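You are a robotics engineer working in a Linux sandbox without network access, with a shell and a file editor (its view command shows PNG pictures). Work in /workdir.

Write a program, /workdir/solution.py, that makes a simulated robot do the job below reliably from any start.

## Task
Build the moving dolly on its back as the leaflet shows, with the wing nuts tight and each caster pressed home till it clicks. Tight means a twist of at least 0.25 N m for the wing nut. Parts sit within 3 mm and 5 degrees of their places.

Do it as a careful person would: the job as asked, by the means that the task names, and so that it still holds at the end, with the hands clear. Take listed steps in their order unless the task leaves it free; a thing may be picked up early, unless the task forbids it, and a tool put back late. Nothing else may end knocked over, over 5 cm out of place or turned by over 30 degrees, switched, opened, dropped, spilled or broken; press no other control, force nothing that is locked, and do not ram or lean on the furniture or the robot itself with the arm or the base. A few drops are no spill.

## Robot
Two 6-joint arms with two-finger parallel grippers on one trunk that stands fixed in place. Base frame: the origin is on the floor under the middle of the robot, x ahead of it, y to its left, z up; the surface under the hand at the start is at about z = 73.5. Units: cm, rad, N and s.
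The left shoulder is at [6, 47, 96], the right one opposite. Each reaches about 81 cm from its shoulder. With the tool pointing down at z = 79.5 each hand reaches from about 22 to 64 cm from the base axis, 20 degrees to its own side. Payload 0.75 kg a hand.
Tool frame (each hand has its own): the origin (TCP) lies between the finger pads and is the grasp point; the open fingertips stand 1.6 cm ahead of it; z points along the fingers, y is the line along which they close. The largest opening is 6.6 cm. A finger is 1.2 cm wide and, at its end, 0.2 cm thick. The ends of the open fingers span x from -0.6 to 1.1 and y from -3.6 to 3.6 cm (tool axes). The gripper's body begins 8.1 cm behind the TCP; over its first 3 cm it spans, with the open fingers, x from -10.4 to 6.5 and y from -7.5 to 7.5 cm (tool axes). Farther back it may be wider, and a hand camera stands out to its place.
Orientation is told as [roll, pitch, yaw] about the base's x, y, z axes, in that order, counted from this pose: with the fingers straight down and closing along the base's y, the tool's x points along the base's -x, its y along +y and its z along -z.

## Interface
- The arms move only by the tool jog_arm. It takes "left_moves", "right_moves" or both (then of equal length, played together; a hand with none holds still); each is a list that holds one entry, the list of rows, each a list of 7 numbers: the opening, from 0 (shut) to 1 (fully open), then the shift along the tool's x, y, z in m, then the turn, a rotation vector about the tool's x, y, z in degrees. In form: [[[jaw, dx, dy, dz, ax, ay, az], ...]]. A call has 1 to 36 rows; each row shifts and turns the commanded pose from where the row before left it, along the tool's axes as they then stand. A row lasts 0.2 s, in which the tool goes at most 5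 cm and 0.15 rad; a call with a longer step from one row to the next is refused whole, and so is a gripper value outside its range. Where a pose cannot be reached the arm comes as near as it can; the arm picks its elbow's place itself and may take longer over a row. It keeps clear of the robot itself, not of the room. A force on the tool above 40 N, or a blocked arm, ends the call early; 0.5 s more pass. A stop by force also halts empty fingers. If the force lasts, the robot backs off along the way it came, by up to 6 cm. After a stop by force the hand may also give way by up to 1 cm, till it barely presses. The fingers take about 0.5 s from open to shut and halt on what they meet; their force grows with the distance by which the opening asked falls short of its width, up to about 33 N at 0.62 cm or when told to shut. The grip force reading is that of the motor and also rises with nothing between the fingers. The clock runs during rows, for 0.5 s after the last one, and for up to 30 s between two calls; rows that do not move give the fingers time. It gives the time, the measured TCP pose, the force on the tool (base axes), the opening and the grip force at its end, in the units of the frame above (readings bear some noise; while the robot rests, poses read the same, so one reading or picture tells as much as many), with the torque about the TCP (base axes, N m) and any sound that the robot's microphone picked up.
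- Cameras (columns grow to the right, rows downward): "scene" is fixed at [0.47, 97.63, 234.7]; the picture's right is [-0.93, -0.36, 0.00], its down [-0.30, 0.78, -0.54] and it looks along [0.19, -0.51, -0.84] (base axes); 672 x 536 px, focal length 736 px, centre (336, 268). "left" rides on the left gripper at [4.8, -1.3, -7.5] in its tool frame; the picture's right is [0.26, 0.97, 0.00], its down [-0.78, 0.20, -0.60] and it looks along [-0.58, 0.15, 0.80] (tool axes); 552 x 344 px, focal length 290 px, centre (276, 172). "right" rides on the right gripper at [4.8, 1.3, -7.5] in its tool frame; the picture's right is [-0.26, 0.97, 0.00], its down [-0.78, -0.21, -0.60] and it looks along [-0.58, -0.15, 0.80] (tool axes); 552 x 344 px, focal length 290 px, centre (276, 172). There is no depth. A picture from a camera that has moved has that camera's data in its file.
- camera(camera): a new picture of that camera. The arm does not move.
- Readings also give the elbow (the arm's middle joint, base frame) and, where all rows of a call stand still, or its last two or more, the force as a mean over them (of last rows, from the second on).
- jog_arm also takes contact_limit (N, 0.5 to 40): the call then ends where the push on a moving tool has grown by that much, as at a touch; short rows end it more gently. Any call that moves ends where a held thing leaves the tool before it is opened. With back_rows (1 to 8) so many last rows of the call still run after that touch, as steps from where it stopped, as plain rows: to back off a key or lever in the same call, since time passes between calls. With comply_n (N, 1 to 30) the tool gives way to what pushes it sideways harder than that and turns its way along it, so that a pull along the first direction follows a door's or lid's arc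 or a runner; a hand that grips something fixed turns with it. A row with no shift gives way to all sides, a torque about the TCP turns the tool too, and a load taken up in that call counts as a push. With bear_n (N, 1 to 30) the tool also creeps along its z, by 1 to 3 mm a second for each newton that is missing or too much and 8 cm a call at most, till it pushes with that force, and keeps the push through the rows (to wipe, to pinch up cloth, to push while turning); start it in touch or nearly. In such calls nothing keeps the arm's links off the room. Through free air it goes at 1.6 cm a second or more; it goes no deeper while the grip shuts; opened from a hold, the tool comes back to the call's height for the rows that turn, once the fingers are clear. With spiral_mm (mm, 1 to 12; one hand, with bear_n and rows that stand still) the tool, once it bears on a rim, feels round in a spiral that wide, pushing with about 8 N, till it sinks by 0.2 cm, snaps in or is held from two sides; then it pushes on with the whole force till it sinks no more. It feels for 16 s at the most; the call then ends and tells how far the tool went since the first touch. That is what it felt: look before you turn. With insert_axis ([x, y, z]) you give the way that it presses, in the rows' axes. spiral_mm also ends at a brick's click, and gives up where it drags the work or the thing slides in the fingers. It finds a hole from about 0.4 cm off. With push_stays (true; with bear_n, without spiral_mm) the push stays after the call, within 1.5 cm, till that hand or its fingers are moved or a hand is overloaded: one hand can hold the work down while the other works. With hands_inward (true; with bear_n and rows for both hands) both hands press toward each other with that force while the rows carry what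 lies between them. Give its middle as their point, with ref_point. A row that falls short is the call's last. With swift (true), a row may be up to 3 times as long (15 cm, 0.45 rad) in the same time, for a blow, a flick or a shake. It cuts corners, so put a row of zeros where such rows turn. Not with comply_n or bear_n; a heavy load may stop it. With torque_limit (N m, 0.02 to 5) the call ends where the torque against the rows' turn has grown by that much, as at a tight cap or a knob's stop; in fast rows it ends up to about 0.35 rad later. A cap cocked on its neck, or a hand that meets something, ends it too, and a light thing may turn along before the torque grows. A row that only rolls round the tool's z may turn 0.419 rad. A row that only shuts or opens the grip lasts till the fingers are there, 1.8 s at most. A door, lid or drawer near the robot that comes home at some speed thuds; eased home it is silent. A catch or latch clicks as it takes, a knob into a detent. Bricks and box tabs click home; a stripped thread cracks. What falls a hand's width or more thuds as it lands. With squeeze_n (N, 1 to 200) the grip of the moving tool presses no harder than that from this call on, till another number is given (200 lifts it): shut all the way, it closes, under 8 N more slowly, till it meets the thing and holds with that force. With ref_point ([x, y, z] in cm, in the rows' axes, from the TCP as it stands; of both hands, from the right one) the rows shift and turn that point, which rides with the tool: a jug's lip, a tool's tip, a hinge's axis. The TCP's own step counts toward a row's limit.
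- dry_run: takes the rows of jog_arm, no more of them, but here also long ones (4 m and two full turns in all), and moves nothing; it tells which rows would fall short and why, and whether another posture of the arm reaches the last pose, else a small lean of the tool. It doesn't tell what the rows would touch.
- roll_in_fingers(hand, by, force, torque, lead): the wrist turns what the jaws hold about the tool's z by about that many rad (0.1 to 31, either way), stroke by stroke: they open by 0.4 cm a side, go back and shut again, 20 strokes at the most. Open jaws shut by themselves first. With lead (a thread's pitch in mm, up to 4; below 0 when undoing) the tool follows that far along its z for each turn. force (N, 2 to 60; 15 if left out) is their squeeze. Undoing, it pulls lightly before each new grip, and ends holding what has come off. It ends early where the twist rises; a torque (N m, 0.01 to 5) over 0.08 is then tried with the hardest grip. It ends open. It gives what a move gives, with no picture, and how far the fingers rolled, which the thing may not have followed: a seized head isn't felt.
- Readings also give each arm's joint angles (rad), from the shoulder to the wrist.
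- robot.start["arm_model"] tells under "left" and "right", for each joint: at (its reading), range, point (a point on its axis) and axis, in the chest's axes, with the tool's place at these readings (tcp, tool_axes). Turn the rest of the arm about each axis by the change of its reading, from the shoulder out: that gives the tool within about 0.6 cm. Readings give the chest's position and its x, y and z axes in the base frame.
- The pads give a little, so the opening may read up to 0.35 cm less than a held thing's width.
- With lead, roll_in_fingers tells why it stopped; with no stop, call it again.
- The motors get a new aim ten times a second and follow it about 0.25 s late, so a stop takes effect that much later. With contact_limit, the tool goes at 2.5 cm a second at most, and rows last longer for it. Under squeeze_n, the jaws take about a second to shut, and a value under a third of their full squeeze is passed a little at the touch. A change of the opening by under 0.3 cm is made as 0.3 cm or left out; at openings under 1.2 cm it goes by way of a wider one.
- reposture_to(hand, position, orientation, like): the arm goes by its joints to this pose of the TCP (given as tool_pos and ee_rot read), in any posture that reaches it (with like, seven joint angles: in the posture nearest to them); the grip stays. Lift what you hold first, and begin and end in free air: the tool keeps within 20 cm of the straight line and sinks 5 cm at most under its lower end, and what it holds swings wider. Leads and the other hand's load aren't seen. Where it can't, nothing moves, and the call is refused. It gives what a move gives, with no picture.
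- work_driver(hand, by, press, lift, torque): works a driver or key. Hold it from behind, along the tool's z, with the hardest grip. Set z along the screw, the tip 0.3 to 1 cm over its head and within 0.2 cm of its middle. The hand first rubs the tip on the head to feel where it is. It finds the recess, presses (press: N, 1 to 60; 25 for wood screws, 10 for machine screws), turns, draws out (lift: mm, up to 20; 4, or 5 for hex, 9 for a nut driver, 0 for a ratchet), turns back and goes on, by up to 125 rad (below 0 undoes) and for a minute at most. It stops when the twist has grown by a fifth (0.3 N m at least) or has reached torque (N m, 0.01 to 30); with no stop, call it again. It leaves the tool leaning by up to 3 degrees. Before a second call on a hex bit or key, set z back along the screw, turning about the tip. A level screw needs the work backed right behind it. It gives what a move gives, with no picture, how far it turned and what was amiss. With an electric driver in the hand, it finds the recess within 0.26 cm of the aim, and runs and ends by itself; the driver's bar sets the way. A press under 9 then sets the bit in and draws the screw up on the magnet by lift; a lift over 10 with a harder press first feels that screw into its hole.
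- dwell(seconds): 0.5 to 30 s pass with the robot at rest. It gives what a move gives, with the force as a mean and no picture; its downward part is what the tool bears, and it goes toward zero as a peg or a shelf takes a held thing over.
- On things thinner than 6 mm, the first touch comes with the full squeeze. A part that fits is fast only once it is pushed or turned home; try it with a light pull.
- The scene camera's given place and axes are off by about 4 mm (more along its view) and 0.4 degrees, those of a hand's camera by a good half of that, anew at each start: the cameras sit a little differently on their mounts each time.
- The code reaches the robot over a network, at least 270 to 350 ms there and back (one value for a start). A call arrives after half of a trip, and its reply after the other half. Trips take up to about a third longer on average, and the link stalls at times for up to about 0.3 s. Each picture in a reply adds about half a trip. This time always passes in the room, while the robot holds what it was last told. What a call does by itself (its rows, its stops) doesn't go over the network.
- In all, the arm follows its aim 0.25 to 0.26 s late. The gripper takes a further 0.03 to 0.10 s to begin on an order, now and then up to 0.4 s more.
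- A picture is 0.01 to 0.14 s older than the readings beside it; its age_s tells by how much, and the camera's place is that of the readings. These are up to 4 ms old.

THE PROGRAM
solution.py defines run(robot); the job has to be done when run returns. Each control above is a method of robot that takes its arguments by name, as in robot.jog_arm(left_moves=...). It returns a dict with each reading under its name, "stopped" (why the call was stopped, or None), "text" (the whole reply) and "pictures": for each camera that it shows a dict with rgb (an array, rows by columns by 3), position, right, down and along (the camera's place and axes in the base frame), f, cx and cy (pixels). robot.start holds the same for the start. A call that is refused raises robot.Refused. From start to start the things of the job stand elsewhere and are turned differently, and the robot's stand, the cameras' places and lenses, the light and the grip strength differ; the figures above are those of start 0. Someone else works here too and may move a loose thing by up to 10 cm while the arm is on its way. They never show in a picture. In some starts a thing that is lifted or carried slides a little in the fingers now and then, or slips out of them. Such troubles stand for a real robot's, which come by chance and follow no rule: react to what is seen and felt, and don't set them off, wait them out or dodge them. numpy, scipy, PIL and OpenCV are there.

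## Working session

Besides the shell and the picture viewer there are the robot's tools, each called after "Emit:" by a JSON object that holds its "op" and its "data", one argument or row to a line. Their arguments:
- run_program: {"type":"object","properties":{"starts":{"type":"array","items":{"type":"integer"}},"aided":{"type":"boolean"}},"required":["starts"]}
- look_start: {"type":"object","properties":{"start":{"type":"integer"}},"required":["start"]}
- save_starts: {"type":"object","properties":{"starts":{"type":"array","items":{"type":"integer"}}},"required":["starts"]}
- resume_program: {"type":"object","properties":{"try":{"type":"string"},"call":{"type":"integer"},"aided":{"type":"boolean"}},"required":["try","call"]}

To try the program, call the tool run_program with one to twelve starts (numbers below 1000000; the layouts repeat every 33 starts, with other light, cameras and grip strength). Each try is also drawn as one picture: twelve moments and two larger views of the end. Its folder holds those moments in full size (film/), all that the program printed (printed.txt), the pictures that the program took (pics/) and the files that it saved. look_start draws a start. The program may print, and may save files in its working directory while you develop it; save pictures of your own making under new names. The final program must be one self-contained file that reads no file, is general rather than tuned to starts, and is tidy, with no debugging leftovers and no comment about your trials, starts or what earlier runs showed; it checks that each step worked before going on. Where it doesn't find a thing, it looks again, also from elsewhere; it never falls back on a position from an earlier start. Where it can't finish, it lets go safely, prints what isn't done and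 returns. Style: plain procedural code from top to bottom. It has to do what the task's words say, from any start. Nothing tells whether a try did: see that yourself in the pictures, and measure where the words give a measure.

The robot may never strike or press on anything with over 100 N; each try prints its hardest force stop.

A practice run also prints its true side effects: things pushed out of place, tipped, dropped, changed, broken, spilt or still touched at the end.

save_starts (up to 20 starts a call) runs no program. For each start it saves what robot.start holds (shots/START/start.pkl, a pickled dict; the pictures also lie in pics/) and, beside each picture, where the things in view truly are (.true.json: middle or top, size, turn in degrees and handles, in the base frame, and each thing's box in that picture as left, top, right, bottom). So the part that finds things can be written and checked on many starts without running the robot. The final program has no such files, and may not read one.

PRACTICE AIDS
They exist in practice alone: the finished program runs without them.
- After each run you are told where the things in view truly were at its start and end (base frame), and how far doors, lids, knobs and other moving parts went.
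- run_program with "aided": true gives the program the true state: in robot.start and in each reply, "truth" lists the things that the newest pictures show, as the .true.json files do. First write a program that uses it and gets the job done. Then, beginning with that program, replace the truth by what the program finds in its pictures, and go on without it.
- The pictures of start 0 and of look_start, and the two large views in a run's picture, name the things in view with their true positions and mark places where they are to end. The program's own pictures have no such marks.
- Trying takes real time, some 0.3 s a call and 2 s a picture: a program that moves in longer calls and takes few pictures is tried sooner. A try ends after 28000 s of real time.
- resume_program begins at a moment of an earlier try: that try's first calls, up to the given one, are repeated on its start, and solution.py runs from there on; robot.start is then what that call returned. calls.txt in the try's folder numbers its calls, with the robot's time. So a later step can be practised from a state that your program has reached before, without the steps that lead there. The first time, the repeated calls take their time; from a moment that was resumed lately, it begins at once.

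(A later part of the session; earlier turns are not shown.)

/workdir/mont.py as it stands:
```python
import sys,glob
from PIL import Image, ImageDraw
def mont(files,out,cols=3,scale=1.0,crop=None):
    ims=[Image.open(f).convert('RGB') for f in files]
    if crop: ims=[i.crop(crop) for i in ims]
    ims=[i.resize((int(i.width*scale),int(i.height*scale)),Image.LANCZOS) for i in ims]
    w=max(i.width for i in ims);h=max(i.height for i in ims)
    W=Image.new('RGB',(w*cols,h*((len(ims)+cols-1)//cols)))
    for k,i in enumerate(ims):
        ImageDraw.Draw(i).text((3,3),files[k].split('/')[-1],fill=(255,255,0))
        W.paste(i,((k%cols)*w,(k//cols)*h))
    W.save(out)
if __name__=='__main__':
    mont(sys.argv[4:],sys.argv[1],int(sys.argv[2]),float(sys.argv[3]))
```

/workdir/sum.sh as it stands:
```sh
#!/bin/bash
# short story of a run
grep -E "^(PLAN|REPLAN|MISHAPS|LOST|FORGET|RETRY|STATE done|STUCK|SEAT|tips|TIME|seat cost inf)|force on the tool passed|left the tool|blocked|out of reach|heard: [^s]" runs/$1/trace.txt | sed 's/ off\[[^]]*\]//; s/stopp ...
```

Emit:
{"op": "run_program", "data": {
  "starts": [41,42,44,46,47,49,54,55,56,59,60,62],
  "aided": true
}}

```text
start 41: the program ran to its end; ended at 1794 s after 851 calls; force stops 1, the hardest at 40 N; side effects: none; picture: runs/032_start41/film.png
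truly, at the start (base frame, cm): dolly deck middle [42.0, -2.0, 76.1], turned -90.0 degrees; dolly spine middle [23.9, -1.3, 74.3], turned -95.0 degrees; dolly rail middle [37.7, 24.0, 75.7], turned -83.0 degrees; dolly rail middle [40.6, 36.2, 75.7], turned 88.0 degrees; bumper ring middle [24.7, -33.9, 74.2], turned -86.0 degrees; bumper ring middle [33.8, -34.4, 74.2], turned -130.0 degrees; bumper ring middle [43.3, -31.7, 74.2], turned 90.0 degrees; bumper ring middle [66.3, -36.0, 74.2], turned 161.0 degrees; wing nut middle [28.8, -24.6, 74.7], turned 149.0 degrees; stem caster middle [27.7, -51.7, 75.1], turned -76.0 degrees; wing nut middle [65.6, -19.0, 74.7], turned -26.0 degrees; stem caster middle [39.6, -51.1, 75.1], turned 70.0 degrees; wing nut middle [58.4, -27.2, 74.7], turned -60.0 degrees; stem caster middle [55.7, -52.8, 75.1], turned 11.0 degrees; wing nut middle [42.9, -24.7, 74.7], turned 127.0 degrees; stem caster middle [55.3, -36.4, 75.2], turned 45.0 degrees
truly, at the end (base frame, cm): dolly deck middle [42.1, -2.2, 76.1], turned -91.0 degrees; dolly spine middle [42.0, -2.2, 76.1], turned 89.0 degrees; dolly rail middle [42.0, -18.9, 77.5], turned -91.0 degrees; dolly rail middle [42.3, 14.3, 77.5], turned 90.0 degrees; bumper ring middle [52.5, 14.3, 78.8], turned 34.0 degrees; bumper ring middle [31.8, -18.7, 78.8], turned -124.0 degrees; bumper ring middle [52.3, -19.1, 78.8], turned -134.0 degrees; bumper ring middle [32.0, 14.4, 78.8], turned 178.0 degrees; wing nut middle [46.4, 14.4, 79.3], turned -138.0 degrees; stem caster middle [53.5, 14.5, 81.4], turned 15.0 degrees; wing nut middle [38.0, 14.4, 79.3], turned -140.0 degrees; stem caster middle [30.8, -19.3, 81.4], turned -149.0 degrees; wing nut middle [46.1, -18.8, 79.3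], turned -100.0 degrees; stem caster middle [51.3, -18.7, 81.4], turned 165.0 degrees; wing nut middle [37.7, -18.7, 79.3], turned 60.0 degrees; stem caster middle [31.0, 14.2, 81.4], turned -166.0 degrees
The dolly is built.

start 42: the program ran to its end; ended at 1969 s after 909 calls; force stops 0; side effects: none; picture: runs/032_start42/film.png
truly, at the start (base frame, cm): dolly deck middle [42.4, 6.1, 76.1], turned -85.0 degrees; dolly spine middle [22.6, -0.1, 74.3], turned -93.0 degrees; dolly rail middle [35.5, 32.3, 75.7], turned -99.0 degrees; dolly rail middle [55.5, 44.6, 75.7], turned -110.0 degrees; bumper ring middle [52.5, -46.2, 74.2], turned 160.0 degrees; bumper ring middle [42.7, -47.4, 74.2], turned -89.0 degrees; bumper ring middle [41.9, -29.3, 74.2], turned -22.0 degrees; bumper ring middle [51.4, -29.7, 74.2], turned 10.0 degrees; wing nut middle [31.0, -21.8, 74.7], turned -99.0 degrees; stem caster middle [31.4, -37.0, 78.6], turned 90.0 degrees; wing nut middle [39.4, -18.5, 74.7], turned -21.0 degrees; stem caster middle [66.4, -38.6, 75.1], turned 170.0 degrees; wing nut middle [24.1, -30.1, 74.7], turned 179.0 degrees; stem caster middle [31.3, -49.3, 75.1], turned 72.0 degrees; wing nut middle [59.3, -18.9, 74.7], turned -60.0 degrees; stem caster middle [62.5, -27.8, 75.1], turned -65.0 degrees
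truly, at the end (base frame, cm): dolly deck middle [41.9, 6.4, 76.1], turned -83.0 degrees; dolly spine middle [42.0, 6.4, 76.1], turned -83.0 degrees; dolly rail middle [39.9, 22.9, 77.5], turned 97.0 degrees; dolly rail middle [43.9, -10.2, 77.5], turned 97.0 degrees; bumper ring middle [54.1, -8.8, 78.8], turned 85.0 degrees; bumper ring middle [29.7, 21.6, 78.8], turned 81.0 degrees; bumper ring middle [50.0, 24.2, 78.8], turned 29.0 degrees; bumper ring middle [33.6, -11.5, 78.8], turned 95.0 degrees; wing nut middle [39.7, -10.6, 79.3], turned -60.0 degrees; stem caster middle [54.2, -9.9, 81.4], turned -83.0 degrees; wing nut middle [48.1, -9.6, 79.3], turned 94.0 degrees; stem caster middle [28.7, 21.5, 81.4], turned -171.0 degrees; wing nut middle [44.1, 23.4, 79.3], turned 15.0 degrees; stem caster middle [34.5, -10.8, 81.4], turned 34.0 degrees; wing nut middle [35.8, 22.4, 79.3], turned 0.0 degrees; stem caster middle [49.3, 24.7, 81.4], turned 143.0 degrees
The dolly is built.

start 44: the program ran to its end; ended at 48 s after 15 calls; force stops 0; side effects: none; picture: runs/032_start44/film.png
truly, at the start (base frame, cm): dolly deck middle [43.8, 3.4, 76.1], turned -86.0 degrees; dolly spine middle [21.6, 11.6, 74.3], turned -91.0 degrees; dolly rail middle [43.1, 28.6, 75.7], turned -84.0 degrees; dolly rail middle [53.3, 45.4, 75.7], turned -145.0 degrees; bumper ring middle [54.2, -28.4, 74.2], turned -8.0 degrees; bumper ring middle [23.8, -28.6, 74.2], turned 6.0 degrees; bumper ring middle [64.3, -26.1, 74.2], turned -111.0 degrees; bumper ring middle [67.0, -46.4, 74.2], turned 8.0 degrees; wing nut middle [55.1, -21.4, 74.7], turned -164.0 degrees; stem caster middle [38.3, -30.5, 75.2], turned 11.0 degrees; wing nut middle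 [47.5, -30.9, 74.7], turned 11.0 degrees; stem caster middle [38.1, -48.0, 75.1], turned 56.0 degrees; wing nut middle [45.3, -21.8, 74.7], turned -92.0 degrees; stem caster middle [37.3, -21.1, 75.1], turned -91.0 degrees; wing nut middle [23.0, -21.1, 74.7], turned 30.0 degrees; stem caster middle [69.2, -35.8, 75.1], turned -31.0 degrees
truly, at the end (base frame, cm): dolly deck middle [43.8, 3.4, 76.1], turned -86.0 degrees; dolly spine middle [21.6, 11.6, 74.3], turned -91.0 degrees; dolly rail middle [43.1, 28.6, 75.7], turned -84.0 degrees; dolly rail middle [53.3, 45.4, 75.7], turned -145.0 degrees; bumper ring middle [54.2, -28.4, 74.2], turned -8.0 degrees; bumper ring middle [23.8, -28.6, 74.2], turned 6.0 degrees; bumper ring middle [64.3, -26.1, 74.2], turned -111.0 degrees; bumper ring middle [67.0, -46.4, 74.2], turned 8.0 degrees; wing nut middle [55.1, -21.4, 74.7], turned -164.0 degrees; stem caster middle [38.3, -30.5, 75.2], turned 11.0 degrees; wing nut middle [47.5, -30.9, 74.7], turned 11.0 degrees; stem caster middle [38.1, -48.0, 75.1], turned 56.0 degrees; wing nut middle [45.3, -21.8, 74.7], turned -92.0 degrees; stem caster middle [37.3, -21.1, 75.1], turned -91.0 degrees; wing nut middle [23.0, -21.1, 74.7], turned 30.0 degrees; stem caster middle [69.2, -35.8, 75.1], turned -31.0 degrees
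Not done: 1 of the 1 spine not mounted; 2 of the 2 rails not mounted; 4 of the 4 wing nuts not mounted; 4 of the 4 bumper rings not mounted; 4 of the 4 casters not mounted

start 46: the program ran to its end; ended at 1655 s after 667 calls; force stops 0; side effects: none; picture: runs/032_start46/film.png
truly, at the start (base frame, cm): dolly deck middle [43.1, 2.6, 76.1], turned -98.0 degrees; dolly spine middle [22.8, 2.3, 74.3], turned -91.0 degrees; dolly rail middle [33.6, 29.2, 75.7], turned -82.0 degrees; dolly rail middle [56.3, 41.0, 75.7], turned 97.0 degrees; bumper ring middle [23.4, -25.4, 74.2], turned 168.0 degrees; bumper ring middle [38.7, -30.2, 74.2], turned -102.0 degrees; bumper ring middle [46.6, -30.4, 74.2], turned -87.0 degrees; bumper ring middle [55.1, -26.6, 74.2], turned -62.0 degrees; wing nut middle [36.2, -22.0, 74.7], turned 8.0 degrees; stem caster middle [27.1, -46.5, 75.1], turned 13.0 degrees; wing nut middle [45.9, -22.4, 74.7], turned -175.0 degrees; stem caster middle [39.1, -42.7, 78.6], turned 56.0 degrees; wing nut middle [71.1, -25.6, 74.7], turned 170.0 degrees; stem caster middle [46.3, -47.2, 75.2], turned 50.0 degrees; wing nut middle [68.1, -36.0, 74.7], turned 174.0 degrees; stem caster middle [56.5, -50.4, 75.2], turned 156.0 degrees
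truly, at the end (base frame, cm): dolly deck middle [42.9, 2.6, 76.1], turned -98.0 degrees; dolly spine middle [42.9, 2.7, 76.1], turned 82.0 degrees; dolly rail middle [45.2, 19.1, 77.5], turned -98.0 degrees; dolly rail middle [40.6, -13.9, 77.5], turned 82.0 degrees; bumper ring middle [23.4, -25.4, 74.2], turned 168.0 degrees; bumper ring middle [38.7, -30.2, 74.2], turned -102.0 degrees; bumper ring middle [46.6, -30.4, 74.2], turned -87.0 degrees; bumper ring middle [55.1, -26.6, 74.2], turned -62.0 degrees; wing nut middle [36.5, -13.2, 79.3], turned 104.0 degrees; stem caster middle [27.1, -46.5, 75.1], turned 13.0 degrees; wing nut middle [44.8, -14.4, 79.3], turned -86.0 degrees; stem caster middle [39.1, -42.7, 78.6], turned 56.0 degrees; wing nut middle [71.1, -25.6, 74.7], turned 170.0 degrees; stem caster middle [46.3, -47.2, 75.2], turned 50.0 degrees; wing nut middle [49.4, 18.5, 79.3], turned -178.0 degrees; stem caster middle [56.5, -50.4, 75.2], turned 156.0 degrees
Not done: 1 of the 4 wing nuts not mounted; 4 of the 4 bumper rings not mounted; 4 of the 4 casters not mounted

start 47: the program ran to its end; ended at 2120 s after 1038 calls; force stops 2, the hardest at 40 N; side effects: none; picture: runs/032_start47/film.png
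truly, at the start (base frame, cm): dolly deck middle [41.6, 10.6, 76.1], turned -91.0 degrees; dolly spine middle [23.4, 10.8, 74.3], turned -87.0 degrees; dolly rail middle [43.5, 34.9, 75.7], turned -94.0 degrees; dolly rail middle [46.1, 54.8, 75.7], turned -48.0 degrees; bumper ring middle [24.4, -23.8, 74.2], turned -95.0 degrees; bumper ring middle [44.5, -15.6, 74.2], turned -94.0 degrees; bumper ring middle [42.0, -23.3, 74.2], turned -90.0 degrees; bumper ring middle [69.1, -23.3, 74.2], turned 34.0 degrees; wing nut middle [29.9, -17.1, 74.7], turned -91.0 degrees; stem caster middle [52.1, -44.8, 75.1], turned 95.0 degrees; wing nut middle [37.1, -15.0, 74.7], turned -78.0 degrees; stem caster middle [35.7, -38.7, 75.2], turned 77.0 degrees; wing nut middle [60.5, -32.0, 74.7], turned 95.0 degrees; stem caster middle [45.0, -32.1, 78.6], turned 90.0 degrees; wing nut middle [52.7, -16.9, 74.7], turned 28.0 degrees; stem caster middle [41.8, -40.9, 75.2], turned 100.0 degrees
truly, at the end (base frame, cm): dolly deck middle [40.9, 10.7, 76.1], turned -93.0 degrees; dolly spine middle [40.9, 10.7, 76.1], turned -93.0 degrees; dolly rail middle [41.7, 27.3, 77.5], turned -93.0 degrees; dolly rail middle [40.0, -5.8, 77.5], turned -92.0 degrees; bumper ring middle [52.0, 26.9, 78.8], turned -42.0 degrees; bumper ring middle [50.3, -6.1, 78.8], turned 137.0 degrees; bumper ring middle [29.7, -5.3, 78.8], turned -20.0 degrees; bumper ring middle [31.5, 27.7, 78.8], turned -17.0 degrees; wing nut middle [45.9, 27.1, 79.3], turned 177.0 degrees; stem caster middle [29.1, -6.3, 81.4], turned -123.0 degrees; wing nut middle [44.2, -6.1, 79.3], turned -84.0 degrees; stem caster middle [32.3, 27.3, 81.4], turned -32.0 degrees; wing nut middle [37.5, 27.5, 79.3], turned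 -137.0 degrees; stem caster middle [50.0, -7.2, 81.4], turned -108.0 degrees; wing nut middle [35.8, -5.7, 79.3], turned 82.0 degrees; stem caster middle [53.0, 26.8, 81.4], turned -2.0 degrees
The dolly is built.

start 49: the program ran to its end; ended at 1473 s after 693 calls; force stops 0; side effects: none; picture: runs/032_start49/film.png
truly, at the start (base frame, cm): dolly deck middle [44.8, 11.4, 76.1], turned -94.0 degrees; dolly spine middle [26.3, 14.2, 74.3], turned -92.0 degrees; dolly rail middle [36.8, 38.6, 75.7], turned -95.0 degrees; dolly rail middle [33.9, 48.9, 75.7], turned -81.0 degrees; bumper ring middle [27.4, -22.8, 74.2], turned 176.0 degrees; bumper ring middle [35.9, -24.0, 74.2], turned -89.0 degrees; bumper ring middle [56.3, -13.9, 74.2], turned -113.0 degrees; bumper ring middle [56.8, -22.4, 74.2], turned -104.0 degrees; stem caster middle [24.4, -38.9, 75.1], turned -15.0 degrees; wing nut middle [35.5, -15.9, 74.7], turned 167.0 degrees; stem caster middle [70.6, -28.9, 75.1], turned 53.0 degrees; wing nut middle [40.2, -45.4, 74.7], turned -64.0 degrees; stem caster middle [53.0, -42.3, 75.1], turned 30.0 degrees; wing nut middle [70.8, -15.1, 74.7], turned -46.0 degrees; stem caster middle [47.0, -15.8, 75.1], turned 144.0 degrees; caster stand middle [42.5, -33.0, 75.2], turned -90.0 degrees
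truly, at the end (base frame, cm): dolly deck middle [44.5, 11.3, 76.1], turned -93.0 degrees; dolly spine middle [44.6, 11.3, 76.1], turned -93.0 degrees; dolly rail middle [43.5, -5.3, 77.5], turned 87.0 degrees; dolly rail middle [45.6, 27.8, 77.5], turned -93.0 degrees; bumper ring middle [27.4, -22.8, 74.2], turned 176.0 degrees; bumper ring middle [35.9, -24.0, 74.2], turned -89.0 degrees; bumper ring middle [56.3, -13.9, 74.2], turned -113.0 degrees; bumper ring middle [56.8, -22.4, 74.2], turned -104.0 degrees; wing nut middle [49.7, 27.6, 79.3], turned 18.0 degrees; stem caster middle [24.4, -38.9, 75.1], turned -15.0 degrees; wing nut middle [47.7, -5.5, 79.3], turned -94.0 degrees; stem caster middle [70.6, -28.9, 75.1], turned 53.0 degrees; wing nut middle [39.3, -5.0, 79.3], turned 86.0 degrees; stem caster middle [53.0, -42.3, 75.1], turned 30.0 degrees; wing nut middle [41.3, 28.1, 79.9], turned -99.0 degrees; stem caster middle [47.0, -15.8, 75.1], turned 144.0 degrees
Not done: 1 of the 4 wing nuts not mounted; 4 of the 4 bumper rings not mounted; 4 of the 4 casters not mounted

start 54: the program ran to its end; ended at 2077 s after 996 calls; force stops 0; side effects: none; picture: runs/032_start54/film.png
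truly, at the start (base frame, cm): dolly deck middle [43.5, 6.2, 76.1], turned -84.0 degrees; dolly spine middle [21.7, -3.6, 74.3], turned -89.0 degrees; dolly rail middle [44.4, 50.5, 75.7], turned -112.0 degrees; dolly rail middle [34.3, 35.8, 75.7], turned 94.0 degrees; bumper ring middle [24.4, -28.1, 74.2], turned -69.0 degrees; bumper ring middle [37.8, -29.7, 74.2], turned -93.0 degrees; bumper ring middle [48.0, -26.1, 74.2], turned 121.0 degrees; bumper ring middle [57.5, -25.6, 74.2], turned 175.0 degrees; wing nut middle [33.8, -22.2, 74.7], turned -145.0 degrees; stem caster middle [44.0, -47.7, 75.2], turned 168.0 degrees; wing nut middle [67.2, -42.7, 74.7], turned 5.0 degrees; stem caster middle [58.6, -37.8, 75.1], turned 152.0 degrees; wing nut middle [65.0, -28.3, 74.7], turned 124.0 degrees; stem caster middle [24.7, -38.0, 75.1], turned 157.0 degrees; wing nut middle [39.8, -47.8, 74.7], turned -101.0 degrees; stem caster middle [29.5, -49.5, 75.1], turned -64.0 degrees
truly, at the end (base frame, cm): dolly deck middle [43.4, 6.2, 76.1], turned -84.0 degrees; dolly spine middle [43.4, 6.2, 76.1], turned 96.0 degrees; dolly rail middle [45.1, -10.3, 77.5], turned -84.0 degrees; dolly rail middle [41.6, 22.8, 77.5], turned -84.0 degrees; bumper ring middle [31.2, 21.7, 78.8], turned -129.0 degrees; bumper ring middle [51.9, 23.9, 78.8], turned -20.0 degrees; bumper ring middle [34.8, -11.3, 78.8], turned 132.0 degrees; bumper ring middle [55.3, -9.3, 78.8], turned -110.0 degrees; wing nut middle [49.3, -9.8, 79.3], turned -114.0 degrees; stem caster middle [56.4, -9.4, 81.4], turned -11.0 degrees; wing nut middle [45.8, 23.2, 79.3], turned -139.0 degrees; stem caster middle [32.2, 21.4, 81.4], turned -24.0 degrees; wing nut middle [37.5, 22.3, 79.3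], turned 39.0 degrees; stem caster middle [50.8, 24.1, 81.4], turned 171.0 degrees; wing nut middle [40.9, -10.7, 79.3], turned 16.0 degrees; stem caster middle [35.8, -11.7, 81.4], turned -22.0 degrees
The dolly is built.

start 55: the program ran to its end; ended at 1911 s after 874 calls; force stops 0; side effects: none; picture: runs/032_start55/film.png
truly, at the start (base frame, cm): dolly deck middle [49.6, 1.1, 76.1], turned -90.0 degrees; dolly spine middle [27.3, -0.6, 74.3], turned -89.0 degrees; dolly rail middle [48.6, 25.8, 75.7], turned -83.0 degrees; dolly rail middle [57.6, 42.2, 75.7], turned -62.0 degrees; bumper ring middle [41.8, -33.7, 74.2], turned -67.0 degrees; bumper ring middle [31.8, -29.8, 74.2], turned 22.0 degrees; bumper ring middle [51.6, -35.0, 74.2], turned -90.0 degrees; bumper ring middle [59.8, -34.7, 74.2], turned 62.0 degrees; wing nut middle [39.9, -25.1, 74.7], turned -56.0 degrees; stem caster middle [36.4, -42.0, 78.6], turned 90.0 degrees; wing nut middle [45.3, -24.0, 74.7], turned -94.0 degrees; stem caster middle [38.1, -54.2, 75.1], turned -145.0 degrees; wing nut middle [52.6, -28.2, 74.7], turned -99.0 degrees; stem caster middle [73.3, -49.1, 75.1], turned 119.0 degrees; wing nut middle [62.3, -26.8, 74.7], turned -142.0 degrees; stem caster middle [55.5, -54.0, 75.1], turned -152.0 degrees
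truly, at the end (base frame, cm): dolly deck middle [49.6, 1.1, 76.1], turned -90.0 degrees; dolly spine middle [49.6, 1.1, 76.1], turned -90.0 degrees; dolly rail middle [49.7, 17.7, 77.5], turned -90.0 degrees; dolly rail middle [49.5, -15.4, 77.5], turned 90.0 degrees; bumper ring middle [60.0, 17.7, 78.8], turned 89.0 degrees; bumper ring middle [39.5, 17.7, 78.8], turned -102.0 degrees; bumper ring middle [39.1, -15.3, 78.8], turned -127.0 degrees; bumper ring middle [59.7, -15.5, 78.8], turned 20.0 degrees; wing nut middle [53.6, -15.5, 79.3], turned 83.0 degrees; stem caster middle [59.5, -16.5, 81.4], turned -106.0 degrees; wing nut middle [45.2, -15.4, 79.3], turned -100.0 degrees; stem caster middle [38.3, -15.8, 81.4], turned -151.0 degrees; wing nut middle [45.5, 17.8, 79.3], turned 6.0 degrees; stem caster middle [40.4, 17.8, 81.4], turned 1.0 degrees; wing nut middle [53.9, 17.7, 79.3], turned 9.0 degrees; stem caster middle [59.8, 18.6, 81.4], turned 105.0 degrees
The dolly is built.

start 56: the program ran to its end; ended at 1976 s after 907 calls; force stops 1, the hardest at 40 N; side effects: none; picture: runs/032_start56/film.png
truly, at the start (base frame, cm): dolly deck middle [48.2, 0.0, 76.1], turned -84.0 degrees; dolly spine middle [26.6, 0.1, 74.3], turned -89.0 degrees; dolly rail middle [46.1, 25.9, 75.7], turned -90.0 degrees; dolly rail middle [57.3, 43.1, 75.7], turned -23.0 degrees; bumper ring middle [35.3, -35.3, 74.2], turned -82.0 degrees; bumper ring middle [46.3, -31.5, 74.2], turned -74.0 degrees; bumper ring middle [55.1, -27.5, 74.2], turned 4.0 degrees; bumper ring middle [68.4, -39.1, 74.2], turned -174.0 degrees; wing nut middle [29.5, -26.6, 74.7], turned -175.0 degrees; stem caster middle [56.5, -50.0, 75.1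], turned 48.0 degrees; wing nut middle [47.8, -24.2, 74.7], turned -17.0 degrees; stem caster middle [58.4, -37.4, 75.1], turned -129.0 degrees; wing nut middle [29.3, -46.8, 74.7], turned 144.0 degrees; stem caster middle [41.3, -51.8, 75.1], turned 132.0 degrees; wing nut middle [64.5, -24.1, 74.7], turned -96.0 degrees; stem caster middle [73.2, -28.7, 75.1], turned 50.0 degrees
truly, at the end (base frame, cm): dolly deck middle [48.2, 0.1, 76.1], turned -84.0 degrees; dolly spine middle [48.2, 0.1, 76.1], turned -84.0 degrees; dolly rail middle [46.4, 16.7, 77.5], turned 96.0 degrees; dolly rail middle [49.9, -16.5, 77.5], turned 96.0 degrees; bumper ring middle [56.8, 17.7, 78.8], turned 57.0 degrees; bumper ring middle [39.6, -17.5, 78.8], turned -101.0 degrees; bumper ring middle [60.1, -15.4, 78.8], turned 101.0 degrees; bumper ring middle [36.2, 15.6, 78.8], turned -76.0 degrees; wing nut middle [45.8, -16.8, 79.3], turned -92.0 degrees; stem caster middle [57.6, 18.0, 81.4], turned 17.0 degrees; wing nut middle [54.1, -16.0, 79.3], turned 98.0 degrees; stem caster middle [59.2, -15.0, 81.4], turned 158.0 degrees; wing nut middle [50.6, 17.1, 79.3], turned -135.0 degrees; stem caster middle [38.8, -18.1, 81.4], turned -144.0 degrees; wing nut middle [42.3, 16.2, 79.3], turned -25.0 degrees; stem caster middle [35.3, 16.0, 81.4], turned 156.0 degrees
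The dolly is built.

start 59: the program ran to its end; ended at 1748 s after 835 calls; force stops 0; side effects: none; picture: runs/032_start59/film.png
truly, at the start (base frame, cm): dolly deck middle [42.1, 4.4, 76.1], turned -90.0 degrees; dolly spine middle [24.1, 4.8, 74.3], turned -95.0 degrees; dolly rail middle [48.7, 33.0, 75.7], turned -97.0 degrees; dolly rail middle [37.7, 46.3, 75.7], turned -73.0 degrees; bumper ring middle [25.8, -29.2, 74.2], turned -106.0 degrees; bumper ring middle [37.7, -29.4, 74.2], turned -92.0 degrees; bumper ring middle [41.1, -20.0, 74.2], turned 73.0 degrees; bumper ring middle [54.3, -30.2, 74.2], turned -93.0 degrees; stem caster middle [27.0, -43.5, 75.1], turned 47.0 degrees; wing nut middle [24.3, -19.2, 74.7], turned -6.0 degrees; stem caster middle [41.3, -49.1, 75.1], turned -49.0 degrees; wing nut middle [65.4, -28.0, 74.7], turned 54.0 degrees; stem caster middle [46.2, -37.0, 78.6], turned 90.0 degrees; wing nut middle [53.1, -20.4, 74.7], turned 1.0 degrees; stem caster middle [71.7, -35.7, 75.1], turned -77.0 degrees; caster stand middle [42.5, -38.0, 75.2], turned -90.0 degrees
truly, at the end (base frame, cm): dolly deck middle [42.0, 4.4, 76.1], turned -90.0 degrees; dolly spine middle [42.0, 4.4, 76.1], turned 90.0 degrees; dolly rail middle [42.0, -12.1, 77.5], turned 90.0 degrees; dolly rail middle [42.1, 21.1, 77.5], turned -91.0 degrees; bumper ring middle [31.8, 21.1, 78.8], turned -139.0 degrees; bumper ring middle [52.3, 21.0, 78.8], turned 136.0 degrees; bumper ring middle [31.8, -12.1, 78.8], turned 13.0 degrees; bumper ring middle [52.3, -12.1, 78.8], turned 167.0 degrees; wing nut middle [37.7, -12.1, 79.3], turned -62.0 degrees; stem caster middle [30.8, 21.4, 81.4], turned 166.0 degrees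; wing nut middle [46.3, 21.0, 79.3], turned -154.0 degrees; stem caster middle [31.2, -12.9, 81.4], turned -120.0 degrees; wing nut middle [37.9, 21.1, 79.3], turned 30.0 degrees; stem caster middle [51.6, -12.9, 81.4], turned -135.0 degrees; wing nut middle [46.1, -12.2, 79.3], turned 99.0 degrees; stem caster middle [53.4, 21.0, 81.4], turned 0.0 degrees
The dolly is built.

start 60: the program ran to its end; ended at 1866 s after 887 calls; force stops 0; side effects: none; picture: runs/032_start60/film.png
truly, at the start (base frame, cm): dolly deck middle [43.2, 0.0, 76.1], turned -88.0 degrees; dolly spine middle [22.8, -4.2, 74.3], turned -89.0 degrees; dolly rail middle [38.1, 29.7, 75.7], turned -82.0 degrees; dolly rail middle [47.9, 43.4, 75.7], turned 87.0 degrees; bumper ring middle [58.0, -52.2, 74.2], turned -119.0 degrees; bumper ring middle [39.7, -32.8, 74.2], turned -88.0 degrees; bumper ring middle [46.8, -34.2, 74.2], turned -90.0 degrees; bumper ring middle [61.3, -25.7, 74.2], turned -179.0 degrees; wing nut middle [30.2, -24.4, 74.7], turned 160.0 degrees; stem caster middle [29.9, -33.3, 75.1], turned 85.0 degrees; wing nut middle [45.5, -26.5, 74.7], turned 8.0 degrees; stem caster middle [24.9, -50.6, 75.1], turned 88.0 degrees; wing nut middle [52.8, -24.2, 74.7], turned -64.0 degrees; stem caster middle [34.9, -53.1, 75.1], turned -29.0 degrees; wing nut middle [71.1, -41.9, 74.7], turned -111.0 degrees; stem caster middle [52.7, -41.8, 78.6], turned 90.0 degrees
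truly, at the end (base frame, cm): dolly deck middle [43.2, 0.1, 76.1], turned -88.0 degrees; dolly spine middle [43.1, 0.1, 76.1], turned 92.0 degrees; dolly rail middle [42.4, 16.7, 77.5], turned 92.0 degrees; dolly rail middle [44.0, -16.5, 77.5], turned -88.0 degrees; bumper ring middle [54.3, -16.0, 78.8], turned 167.0 degrees; bumper ring middle [52.8, 17.0, 78.8], turned -171.0 degrees; bumper ring middle [33.8, -16.9, 78.8], turned 2.0 degrees; bumper ring middle [32.1, 16.2, 78.8], turned 172.0 degrees; wing nut middle [46.7, 16.9, 79.3], turned -165.0 degrees; stem caster middle [53.7, 17.1, 81.4], turned 3.0 degrees; wing nut middle [39.7, -16.6, 79.3], turned 99.0 degrees; stem caster middle [31.2, 16.5, 81.4], turned 170.0 degrees; wing nut middle [48.1, -16.3, 79.3], turned 58.0 degrees; stem caster middle [33.0, -17.6, 81.4], turned -133.0 degrees; wing nut middle [38.3, 16.5, 79.3], turned 8.0 degrees; stem caster middle [53.6, -16.8, 81.4], turned -132.0 degrees
The dolly is built.

start 62: the program ran to its end; ended at 2504 s after 1082 calls; force stops 0; side effects: none; picture: runs/032_start62/film.png
truly, at the start (base frame, cm): dolly deck middle [41.0, 4.1, 76.1], turned -90.0 degrees; dolly spine middle [24.3, 3.7, 74.3], turned -89.0 degrees; dolly rail middle [38.1, 27.8, 75.7], turned -91.0 degrees; dolly rail middle [48.6, 44.6, 75.7], turned 149.0 degrees; bumper ring middle [26.3, -21.9, 74.2], turned -77.0 degrees; bumper ring middle [38.1, -26.4, 74.2], turned -71.0 degrees; bumper ring middle [47.4, -27.7, 74.2], turned -8.0 degrees; bumper ring middle [64.5, -23.2, 74.2], turned -137.0 degrees; wing nut middle [47.2, -19.3, 74.7], turned -11.0 degrees; stem caster middle [27.2, -41.7, 75.2], turned -10.0 degrees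; wing nut middle [40.0, -18.3, 74.7], turned -8.0 degrees; stem caster middle [47.9, -46.1, 75.1], turned 57.0 degrees; wing nut middle [60.6, -45.5, 74.7], turned -34.0 degrees; stem caster middle [37.0, -46.8, 75.1], turned -145.0 degrees; wing nut middle [57.2, -24.3, 74.7], turned -108.0 degrees; stem caster middle [69.3, -34.3, 75.1], turned 161.0 degrees
truly, at the end (base frame, cm): dolly deck middle [41.1, 4.2, 76.1], turned -90.0 degrees; dolly spine middle [41.1, 4.1, 76.1], turned -90.0 degrees; dolly rail middle [41.2, 20.8, 77.5], turned -90.0 degrees; dolly rail middle [41.2, -12.4, 77.5], turned -90.0 degrees; bumper ring middle [30.7, -12.5, 80.2], turned -27.0 degrees; bumper ring middle [30.8, -12.4, 78.8], turned -105.0 degrees; bumper ring middle [51.5, -12.4, 78.8], turned 109.0 degrees; bumper ring middle [51.4, 20.7, 78.8], turned -71.0 degrees; wing nut middle [45.3, 20.8, 79.3], turned -172.0 degrees; stem caster middle [27.2, -41.7, 75.2], turned -10.0 degrees; wing nut middle [36.9, 20.8, 79.3], turned -170.0 degrees; stem caster middle [47.9, -46.1, 75.1], turned 57.0 degrees; wing nut middle [45.3, -12.4, 79.3], turned 102.0 degrees; stem caster middle [37.0, -46.8, 75.1], turned -145.0 degrees; wing nut middle [36.9, -12.4, 79.3], turned -57.0 degrees; stem caster middle [69.3, -34.3, 75.1], turned 161.0 degrees
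Not done: 1 of the 4 bumper rings not mounted; 4 of the 4 casters not mounted
```

```bash
cd /workdir; cat runs/032_start44/trace.txt | cut -c1-200; ls runs/032_start44 runs/032_start44/pics
```

```text
mount left [np.float64(0.95), np.float64(0.98)]
mount right [np.float64(0.99), np.float64(0.94)]
travel left 102.3 2.0 22
   l5 [26.87 51.88 100.33] off[-0.06 -0.19 0.09] w6.60/0 F[4 1 3] Mz0.00 [-0.7 1.1] 
travel right 101.3 2.0 15
   r9 [26.92 -51.95 100.09] off[0.01 0.03 0.00] w6.60/0 F[4 -0 1] Mz0.01 [-1.0 0.7] 
rejected deck [41.31  8.33 73.5 ] score 0.47 match 0.00 seen 0 doubt inf lean 0
rejected leaflet [72.53 40.24 73.51] score 0.73 match 0.26 seen 35 doubt 2.19 lean 0
found leaflet [63.17  0.32 73.5 ] score 0.65 match 1.00 seen 41 doubt 0.65 lean 0
travel right 101.1 2.0 14
   r15 [28.58 -20.07 100.61] off[0.01 -0.15 -0.13] w6.60/0 F[-3 -4 -1] Mz0.00 [0.9 -1.0] 
rejected deck [41.51  4.75 73.51] score 0.95 match 0.53 seen 195 doubt 0.11 lean 0
travel right 100.9 2.0 14
   r19 [26.99 -52.06 100.12] off[0.07 -0.04 0.09] w6.60/0 F[4 -0 2] Mz0.00 [-0.4 1.1] 
travel left 100.9 2.0 11
   l23 [28.49 26.30 100.75] off[-0.04 0.32 -0.14] w6.60/0 F[-3 4 -1] Mz-0.04 [1.0 -1.0] 
rejected deck [45.52  2.39 73.53] score 1.04 match 0.50 seen 244 doubt 0.13 lean 0
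travel left 100.7 2.0 11
   l27 [27.31 51.85 99.97] off[0.29 -0.05 -0.03] w6.60/0 F[6 0 1] Mz0.00 [-1.0 1.1] 
travel right 101.8 2.0 22
   r32 [28.75 -7.85 100.74] off[0.04 -0.12 0.02] w6.60/0 F[-4 -6 -2] Mz0.02 [1.0 -0.8] 
rejected deck [40.44  4.3  73.46] score 1.05 match 0.55 seen 268 doubt 0.06 lean 0
travel right 101.7 2.0 22
   r38 [26.97 -52.12 99.91] off[0.03 -0.15 0.00] w6.60/0 F[5 1 2] Mz0.02 [-0.8 1.1] 
travel left 101.8 2.0 16
   l43 [28.50 14.16 100.90] off[-0.02 0.17 0.01] w6.60/0 F[-4 5 -3] Mz-0.03 [0.7 -1.2] 
rejected deck [44.85  2.15 73.52] score 1.06 match 0.47 seen 248 doubt 0.07 lean 0
travel left 101.8 2.0 16
   l48 [27.10 51.94 99.97] off[0.10 -0.05 -0.03] w6.60/0 F[5 2 1] Mz0.01 [-0.9 1.1] 
TIME cpu 4 jog 28 camera 4
runs/032_start44:
calls.txt
film
film.png
pics
printed.txt
solution.py
trace.pkl
trace.txt

runs/032_start44/pics:
000_left.json
000_left.png
000_right.json
000_right.png
000_scene.json
000_scene.png
004_scene.json
004_scene.png
007_right.json
007_right.png
011_left.json
011_left.png
015_right.json
015_right.png
019_left.json
019_left.png
```

```bash
cd /workdir; for s in 46 49 62; do echo "== $s"; ./sum.sh 032_start$s | tail -42; done
```

```text
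== 46
FORGET caster [ 43.53 -47.93 75.47]
FORGET spine [22.32 2.25 74.31]
FORGET caster [ 42.9 -48.16 77.3 ]
PLAN spine [22.74 0.82 74.95] right cost 8.9 width 1.6 roll -0.13 lean 3 own 87 (array([35. , -8. , 76.9]), np.float64(42.0))
MISHAPS 1
PLAN spine [22.25 2.15 74.18] left cost 8.6 width 3.0 roll 0.13 lean 0 own 0
done1 call 111
PLAN rail [55.85 40.72 73.53] left cost 8.9 width 4.6 lean 0 own 0 (array([34.32, 3.59, 75.31]), np.float64(0.0))
PLAN rail [34.41 3.59 75.45] right cost 3.6 width 4.6 lean 10 own 0
done2 call 157
PLAN rail [33.28 29.12 73.39] left cost 1.6 width 4.6 lean 0 own 0
done3 call 185
PLAN nut [ 45.27 -22.51 73.52] right cost 0.6 width 1.6 lean 0 own 0
done4 call 273
PLAN nut [ 35.55 -22.12 73.51] right cost 0.9 width 1.6 lean 0 own 0
done5 call 356
PLAN nut [ 67.56 -36.61 73.52] right cost 8.3 width 1.6 lean 20 own 0 (array([33.6 , -0.35, 75.28]), np.float64(0.0))
PLAN nut [33.41 -0.19 75.23] left cost 0.4 width 1.6 lean 0 own 0
done6 call 463
STUCK nut [ 70.25 -26.61 74.1 ]
tips left inf 0.0
MISHAPS 1
MISHAPS 4
STUCK nut [ 70.49 -25.92 73.52]
tips left inf 0.0
MISHAPS 5
MISHAPS 8
MISHAPS 11
TIME cpu 317 jog 1492 camera 181
== 49
PLAN spine [25.51 14.23 74.31] left cost 3.5 width 3.0 roll 0.13 lean 0 own 0
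done1 call 106
PLAN rail [36.04 38.62 73.46] left cost 6.7 width 4.6 lean 20 own 0
done2 call 135
PLAN rail [32.96 48.99 73.44] left cost 2.4 width 4.6 lean 0 own 0
done3 call 160
PLAN nut [ 34.8 -15.96 73.5 ] right cost 2.7 width 1.6 lean 0 own 0
done4 call 263
PLAN nut [ 39.82 -45.36 73.51] right cost 1.0 width 1.6 lean 0 own 0
done5 call 354
PLAN nut [ 22.64 -16.23 73.52] right cost 6.8 width 1.6 lean 20 own 0 (array([35. , 4. , 75.33]), np.float64(0.0))
PLAN nut [34.88 4.11 75.33] left cost 0.5 width 1.6 lean 0 own 0
done6 call 462
PLAN nut [ 70.24 -14.96 73.51] right cost 17.0 width 4.2 roll 0.13 lean 44 own 0 (array([35. , 4. , 75.35]), np.float64(0.0))
PLAN nut [34.8 4.04 75.31] left cost 0.7 width 1.6 lean 0 own 0
RETRY
 l1118 [40.29 28.36 82.07] w0.00/26 F[-0 0 -0] Mz0.02 [0.3 0.1] the held thing left the tool
LOST nut
MISHAPS 1
PLAN nut [40.88 28.29 78.79] left cost 1.0 width 1.6 lean 0 own 0
MISHAPS 2
PLAN nut [40.85 28.22 78.66] left cost 2.0 width 1.6 lean 0 own 0
MISHAPS 3
PLAN nut [40.66 28. 78.34] left cost 2.3 width 1.6 lean 0 own 0
MISHAPS 4
PLAN nut [40.58 28.2 78.67] left cost 2.4 width 1.6 lean 0 own 0
MISHAPS 5
PLAN nut [40.33 27.74 78.11] left cost 1.5 width 1.6 lean 0 own 0
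MISHAPS 6
MISHAPS 9
PLAN nut [39.79 25.13 75.27] left cost 15.4 width 1.6 lean 44 own 0 (array([36.66, 7.67, 75.28]), np.float64(0.0))
FORGET nut [39.79 25.13 75.31]
MISHAPS 10
PLAN nut [40.84 60.86 75.9 ] left cost 12.2 width 1.6 lean 52 own 96 (array([35. , 16. , 75.27]), np.float64(0.0))
FORGET nut [40.84 60.86 75.9 ]
MISHAPS 11
TIME cpu 152 jog 1545 camera 152
== 62
PLAN nut [ 57.17 -24.65 73.51] right cost 0.7 width 1.6 lean 0 own 0
done5 call 373
PLAN nut [ 47.17 -19.53 73.5 ] right cost 6.4 width 1.6 lean 10 own 0 (array([32.66, 0.16, 75.26]), np.float64(0.0))
PLAN nut [32.7 0.04 75.29] left cost 0.5 width 1.6 lean 0 own 0
done6 call 470
PLAN nut [ 40.04 -18.53 73.51] right cost 8.2 width 1.6 lean 10 own 0 (array([32.69, -0.03, 75.25]), np.float64(0.0))
PLAN nut [32.67 0. 75.25] left cost 0.8 width 1.6 lean 0 own 0
done7 call 570
PLAN ring [ 47.34 -27.9 74.21] right cost 0.8 width 5.6 lean 10 own 0
RETRY
done8 call 607
PLAN ring [ 38.1 -26.57 74.2 ] right cost 0.7 width 5.6 lean 10 own 0
done9 call 631
PLAN ring [ 26.2 -22.06 74.16] right cost 6.6 width 5.6 lean 0 own 0 (array([32.71, 0.05, 75.99]), np.float64(0.0))
 r1394 [31.33 -9.91 84.20] w3.19/0 F[-1 -2 -0] Mz-0.02 [0.7 -0.1] the held thing left the tool
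LOST ring
PLAN ring [ 25.67 -14.05 74.21] right cost 6.2 width 5.6 lean 0 own 0 (array([32.71, 0.05, 75.99]), np.float64(0.0))
FORGET ring [ 25.67 -14.05 74.2 ]
MISHAPS 1
PLAN ring [ 31.59 -10.3 77.8 ] right cost 11.2 width 5.6 lean 32 own 99 (array([48.12, -3.4 , 77.22]), np.float64(32.0))
FORGET ring [ 31.59 -10.3 77.8 ]
MISHAPS 2
PLAN ring [ 28.34 -10.84 77.35] right cost 14.4 width 5.6 lean 52 own 94 (array([32.71, 0.05, 75.99]), np.float64(0.0))
MISHAPS 3
PLAN ring [ 64.5 -23.51 74.17] right cost 8.5 width 5.6 lean 20 own 0 (array([32.71, 0.05, 75.99]), np.float64(0.0))
MISHAPS 3
PLAN ring [32.92 0.06 75.98] left cost 0.5 width 5.6 lean 0 own 0
done10 call 854
PLAN ring [30.98 -9.52 77.83] left cost 3.9 width 5.6 lean 52 own 69
FORGET ring [30.98 -9.52 77.83]
FORGET caster [ 26.51 -40.17 75.08]
MISHAPS 1
PLAN ring [31.03 -9.85 77.67] right cost 11.4 width 5.6 lean 30 own 95 (array([ 35. , -20. , 75.44]), np.float64(32.0))
FORGET ring [31.03 -9.85 77.67]
MISHAPS 2
MISHAPS 5
PLAN ring [31.4 -5.9 76.07] left cost 1.7 width 5.6 lean 0 own 0
FORGET ring [31.4 -5.9 76. ]
MISHAPS 6
MISHAPS 9
MISHAPS 12
TIME cpu 325 jog 2236 camera 298
```

```bash
cd /workdir; P=runs/032_start44/pics; python3 mont.py m.png 3 0.8 $P/004_scene.png $P/007_right.png $P/011_left.png $P/015_right.png $P/019_left.png; cat runs/032_start44/pics/004_scene.json | head -c 600
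```

```text
{"position": [13.8, -85.36, 141.43], "right": [0.8881, -0.4596, 0.0], "down": [-0.2876, -0.5557, -0.78], "along": [0.3585, 0.6928, -0.6257], "f": 600.6, "cx": 336.0, "cy": 268.0, "age_s": 0.124}
```

View /workdir/m.png

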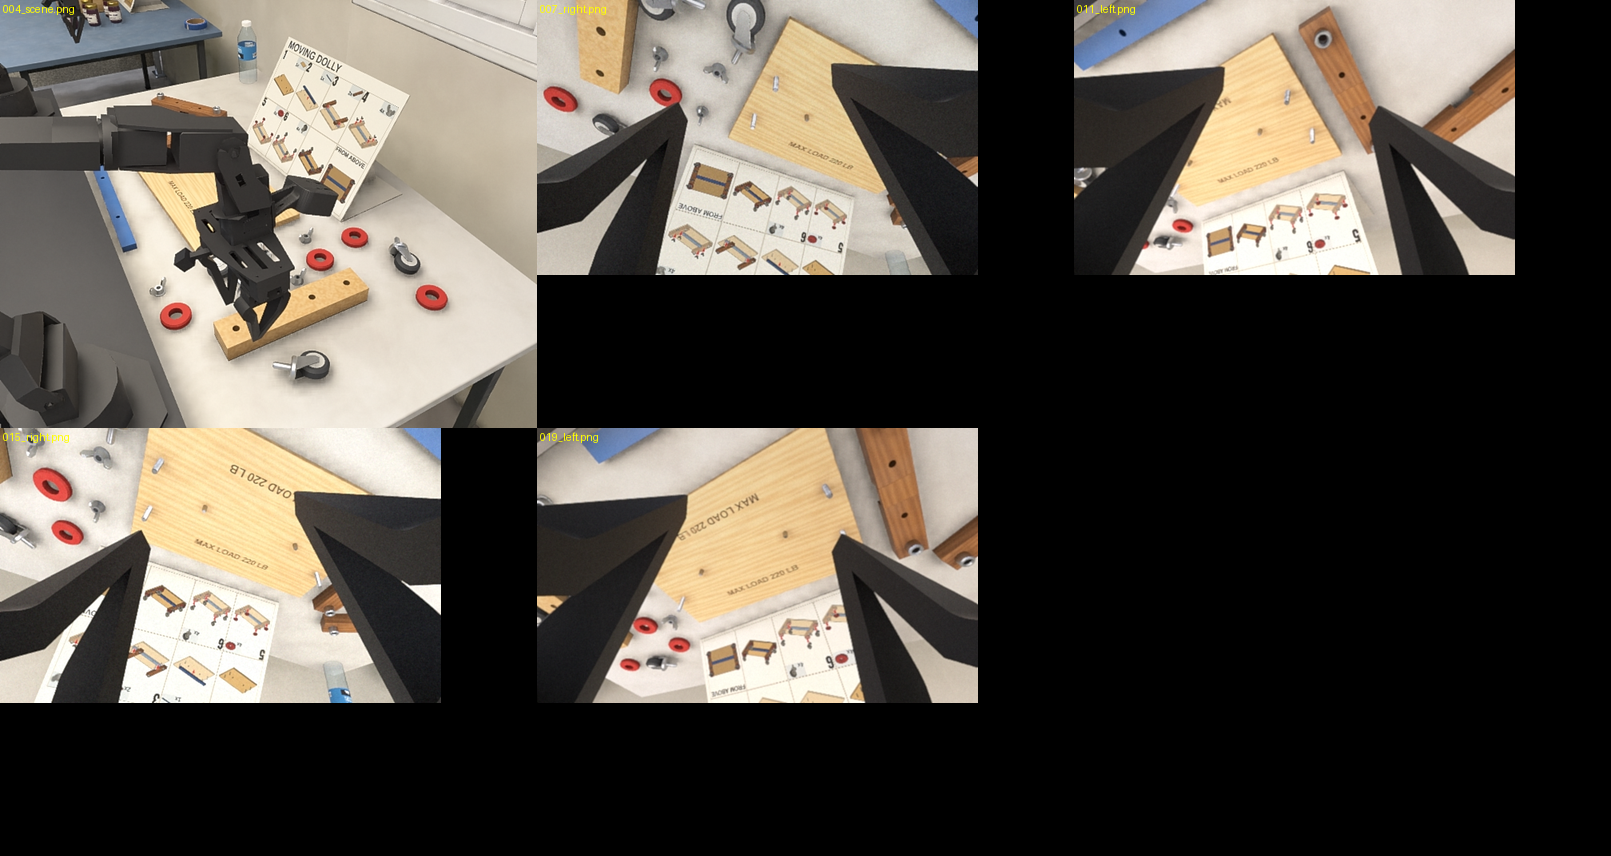

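```bash
cd /workdir; n=$(grep -n "^STATE done6" runs/032_start46/trace.txt | cut -d: -f1); sed -n "$n,\$p" runs/032_start46/trace.txt | grep -vE "^refit (ring|caster|stand|leaflet)|^travel|^rejected" | cut -c1-170 | head -70; grep -n "nut \[ *7[01]" runs/032_start46/trace.txt | cut -c1-150 | head -20; cat cv.py
```

```text
STATE done6 call 463
STUCK nut [ 70.25 -26.61  74.1 ]
free nut 16.451022444168583 inf [-4.24 -4.24  0.  ] [2. 0. 0.]
tips left inf 0.0
MISHAPS 1
   l1075 [26.98 52.06 100.31] off[0.11 0.03 0.23] w6.57/0 F[5 1 1] Mz0.00 [-1.0 1.0] 
   r1079 [51.11 -28.40 94.75] off[-0.14 -0.06 -0.18] w6.59/0 F[-7 -3 -0] Mz-0.03 [1.0 -1.1] 
view 144 take_in 
   r1081 [53.88 -27.47 94.27] off[0.06 0.03 0.12] w6.59/0 F[-7 -3 -1] Mz0.06 [1.0 -0.8] 
view 145 take_in 
   r1084 [53.34 -29.96 90.06] off[0.25 0.05 0.50] w6.59/0 F[-3 -1 1] Mz0.00 [1.0 0.6] 
view 146 take_in 
   r1087 [55.01 -23.19 95.72] off[-0.11 -0.04 -0.19] w6.59/0 F[4 3 -2] Mz0.00 [-0.9 -0.5] 
view 147 take_in 
   r1092 [26.97 -52.03 100.01] off[0.09 -0.02 0.00] w6.59/0 F[5 -2 1] Mz-0.03 [-0.9 1.1] 
   l1095 [37.08 33.64 95.00] off[-0.09 0.04 0.05] w6.57/0 F[-4 3 -0] Mz0.00 [1.0 -0.9] 
view 148 take_in 
tumbled
tumbled
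   l1101 [22.39 30.21 96.55] off[0.15 -0.18 0.14] w6.57/0 F[4 -3 2] Mz0.01 [-0.6 1.1] 
view 149 take_in 
   l1105 [50.45 36.66 93.05] off[-0.05 -0.05 -0.03] w6.57/0 F[-7 2 -0] Mz0.05 [1.0 -1.1] 
view 150 take_in 
tumbled
   l1112 [43.81 18.99 97.33] off[0.01 0.07 0.18] w6.57/0 F[-7 5 -2] Mz-0.02 [0.9 -1.0] 
view 151 take_in 
tumbled
   l1118 [27.54 52.84 92.90] off[-0.06 -0.19 0.01] w6.57/0 F[6 1 0] Mz0.10 [-1.0 1.1] 
view 152 take_in 
   l1125 [28.65 13.12 97.35] off[0.24 0.16 0.00] w6.57/0 F[-4 6 -2] Mz0.00 [0.9 -1.0] 
view 153 take_in 
   l1129 [49.62 16.89 97.48] off[0.00 0.13 -0.04] w6.57/0 F[-10 6 -3] Mz0.03 [0.9 -0.8] 
view 154 take_in 
   l1135 [34.74 59.36 97.89] off[0.11 -0.06 -0.10] w6.57/0 F[6 2 2] Mz0.05 [-0.7 1.1] 
view 155 take_in 
   l1139 [46.40 52.82 94.45] off[-0.01 -0.00 0.10] w6.57/0 F[-5 -2 1] Mz-0.01 [1.1 -0.4] 
view 156 take_in 
tumbled
   l1145 [27.09 51.98 100.25] off[0.19 0.04 0.23] w6.57/0 F[5 1 1] Mz-0.01 [-1.0 1.1] 
   r1148 [34.94 -39.15 99.93] off[0.05 0.01 -0.02] w6.59/0 F[-6 -2 -2] Mz0.00 [1.0 -1.0] 
view 157 take_in 
tumbled
   r1154 [49.17 -40.48 99.22] off[-0.16 -0.03 0.08] w6.59/0 F[-6 -0 -2] Mz0.00 [0.8 -1.0] 
view 158 take_in 
tumbled
   r1161 [40.39 -17.67 95.94] off[0.01 0.01 0.00] w6.59/0 F[-2 -1 1] Mz0.03 [0.9 0.6] 
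view 159 take_in 
   r1166 [54.89 -20.46 94.80] off[0.03 0.05 0.03] w6.59/0 F[-9 -5 -1] Mz0.02 [1.1 -0.8] 
view 160 take_in 
   r1171 [34.63 -27.62 96.51] off[0.15 -0.03 0.19] w6.59/0 F[6 3 0] Mz0.04 [-0.8 1.0] 
view 161 take_in 
tumbled
   r1181 [55.98 -44.47 94.41] off[-0.15 0.02 -0.01] w6.59/0 F[-7 -2 0] Mz0.01 [1.0 -0.9] 
view 162 take_in 
tumbled
   r1186 [36.06 -47.34 91.35] off[0.21 0.01 -0.02] w6.59/0 F[6 -0 -1] Mz0.03 [-0.9 1.1] 
view 163 take_in 
tumbled
   r1194 [27.38 -13.67 99.51] off[0.10 -0.14 0.05] w6.59/0 F[-4 -5 -2] Mz-0.03 [0.9 -0.9] 
view 164 take_in 
   r1198 [25.09 -18.92 98.07] off[0.06 0.08 0.10] w6.59/0 F[5 5 1] Mz-0.01 [-0.7 1.1] 
view 165 take_in 
   r1205 [56.57 -19.90 95.28] off[-0.02 -0.35 0.01] w6.59/0 F[-11 -7 -3] Mz0.02 [0.9 -0.9] 
view 166 take_in 
   r1210 [28.61 -32.63 96.83] off[-0.00 0.17 -0.19] w6.59/0 F[4 4 2] Mz0.05 [-0.6 1.2] 
view 167 take_in 
MISHAPS 4
   r1215 [55.65 -29.33 92.43] off[-0.12 -0.04 0.33] w6.59/0 F[-7 -2 1] Mz0.03 [1.1 -0.5] 
view 168 take_in 
   r1218 [53.53 -26.96 96.34] off[0.00 0.00 0.00] w6.59/0 F[-8 -3 -2] Mz-0.02 [1.0 -0.9] 
208:found nut [ 70.26 -26.75  74.09] score 1.16 match 0.78 seen 59 doubt 0.24 lean 19
234:refit nut [ 70.19 -26.53  74.09] by 0.24 share 0.41 match 0.52 seen 17 doubt 0.25 lean 19
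265:refit nut [ 70.25 -26.61  74.1 ] by 0.14 share 0.84 match 0.60 seen 51 doubt 0.21 lean 19
983:STUCK nut [ 70.25 -26.61  74.1 ]
1275:found nut [ 70.49 -25.92  73.52] score 1.21 match 0.82 seen 61 doubt 0.14 lean 0
1276:STUCK nut [ 70.49 -25.92  73.52]
1286:rejected nut [ 70.31 -26.3   73.66] score 0.87 match 0.64 seen 37 doubt 0.23 lean 14
"""Helpers: recorded views of casters."""
import pickle,sys,cv2,numpy as np
import lib
from lib import *
LOG['nosave']=True
def load(run):
    P=pickle.load(open(f'runs/{run}/trace.pkl','rb'))
    return P
def view_from(v):
    rgb=cv2.imdecode(v['png'],1)
    return dict(v['view'],rgb=rgb,image=cv2.GaussianBlur(rgb.astype(np.float32),(0,0),0.6))
def draw(view,thing,others,zoom=5,half=(80,66),dots=True):
    c=project(view,apply(thing['T'],(0.7,0,2.0)))
    x0,y0=int(c[0]-half[0]),int(c[1]-half[1])
    im=cv2.copyMakeBorder(view['rgb'],300,300,300,300,cv2.BORDER_CONSTANT)[y0+300:y0+300+2*half[1],x0+300:x0+300+2*half[0]]
    im=(255*(im/255.)**0.65).astype(np.uint8)
    im=cv2.resize(im,None,fx=zoom,fy=zoom,interpolation=cv2.INTER_CUBIC)
    e=edges(view,[thing],others,3)
    if e and dots:
        for p in e['pixels']:
            cv2.circle(im,tuple(np.round(((p-[x0,y0]+.5)*zoom-.5)*16).astype(int)),24,(0,255,0),-1,cv2.LINE_AA,4)
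    return im[...,::-1]
def sheet(ims,cols,name='m.png'):
    ims=list(ims)
    while len(ims)%cols: ims.append(ims[0]*0)
    cv2.imwrite(name,np.vstack([np.hstack(ims[i:i+cols]) for i in range(0,len(ims),cols)]))
```

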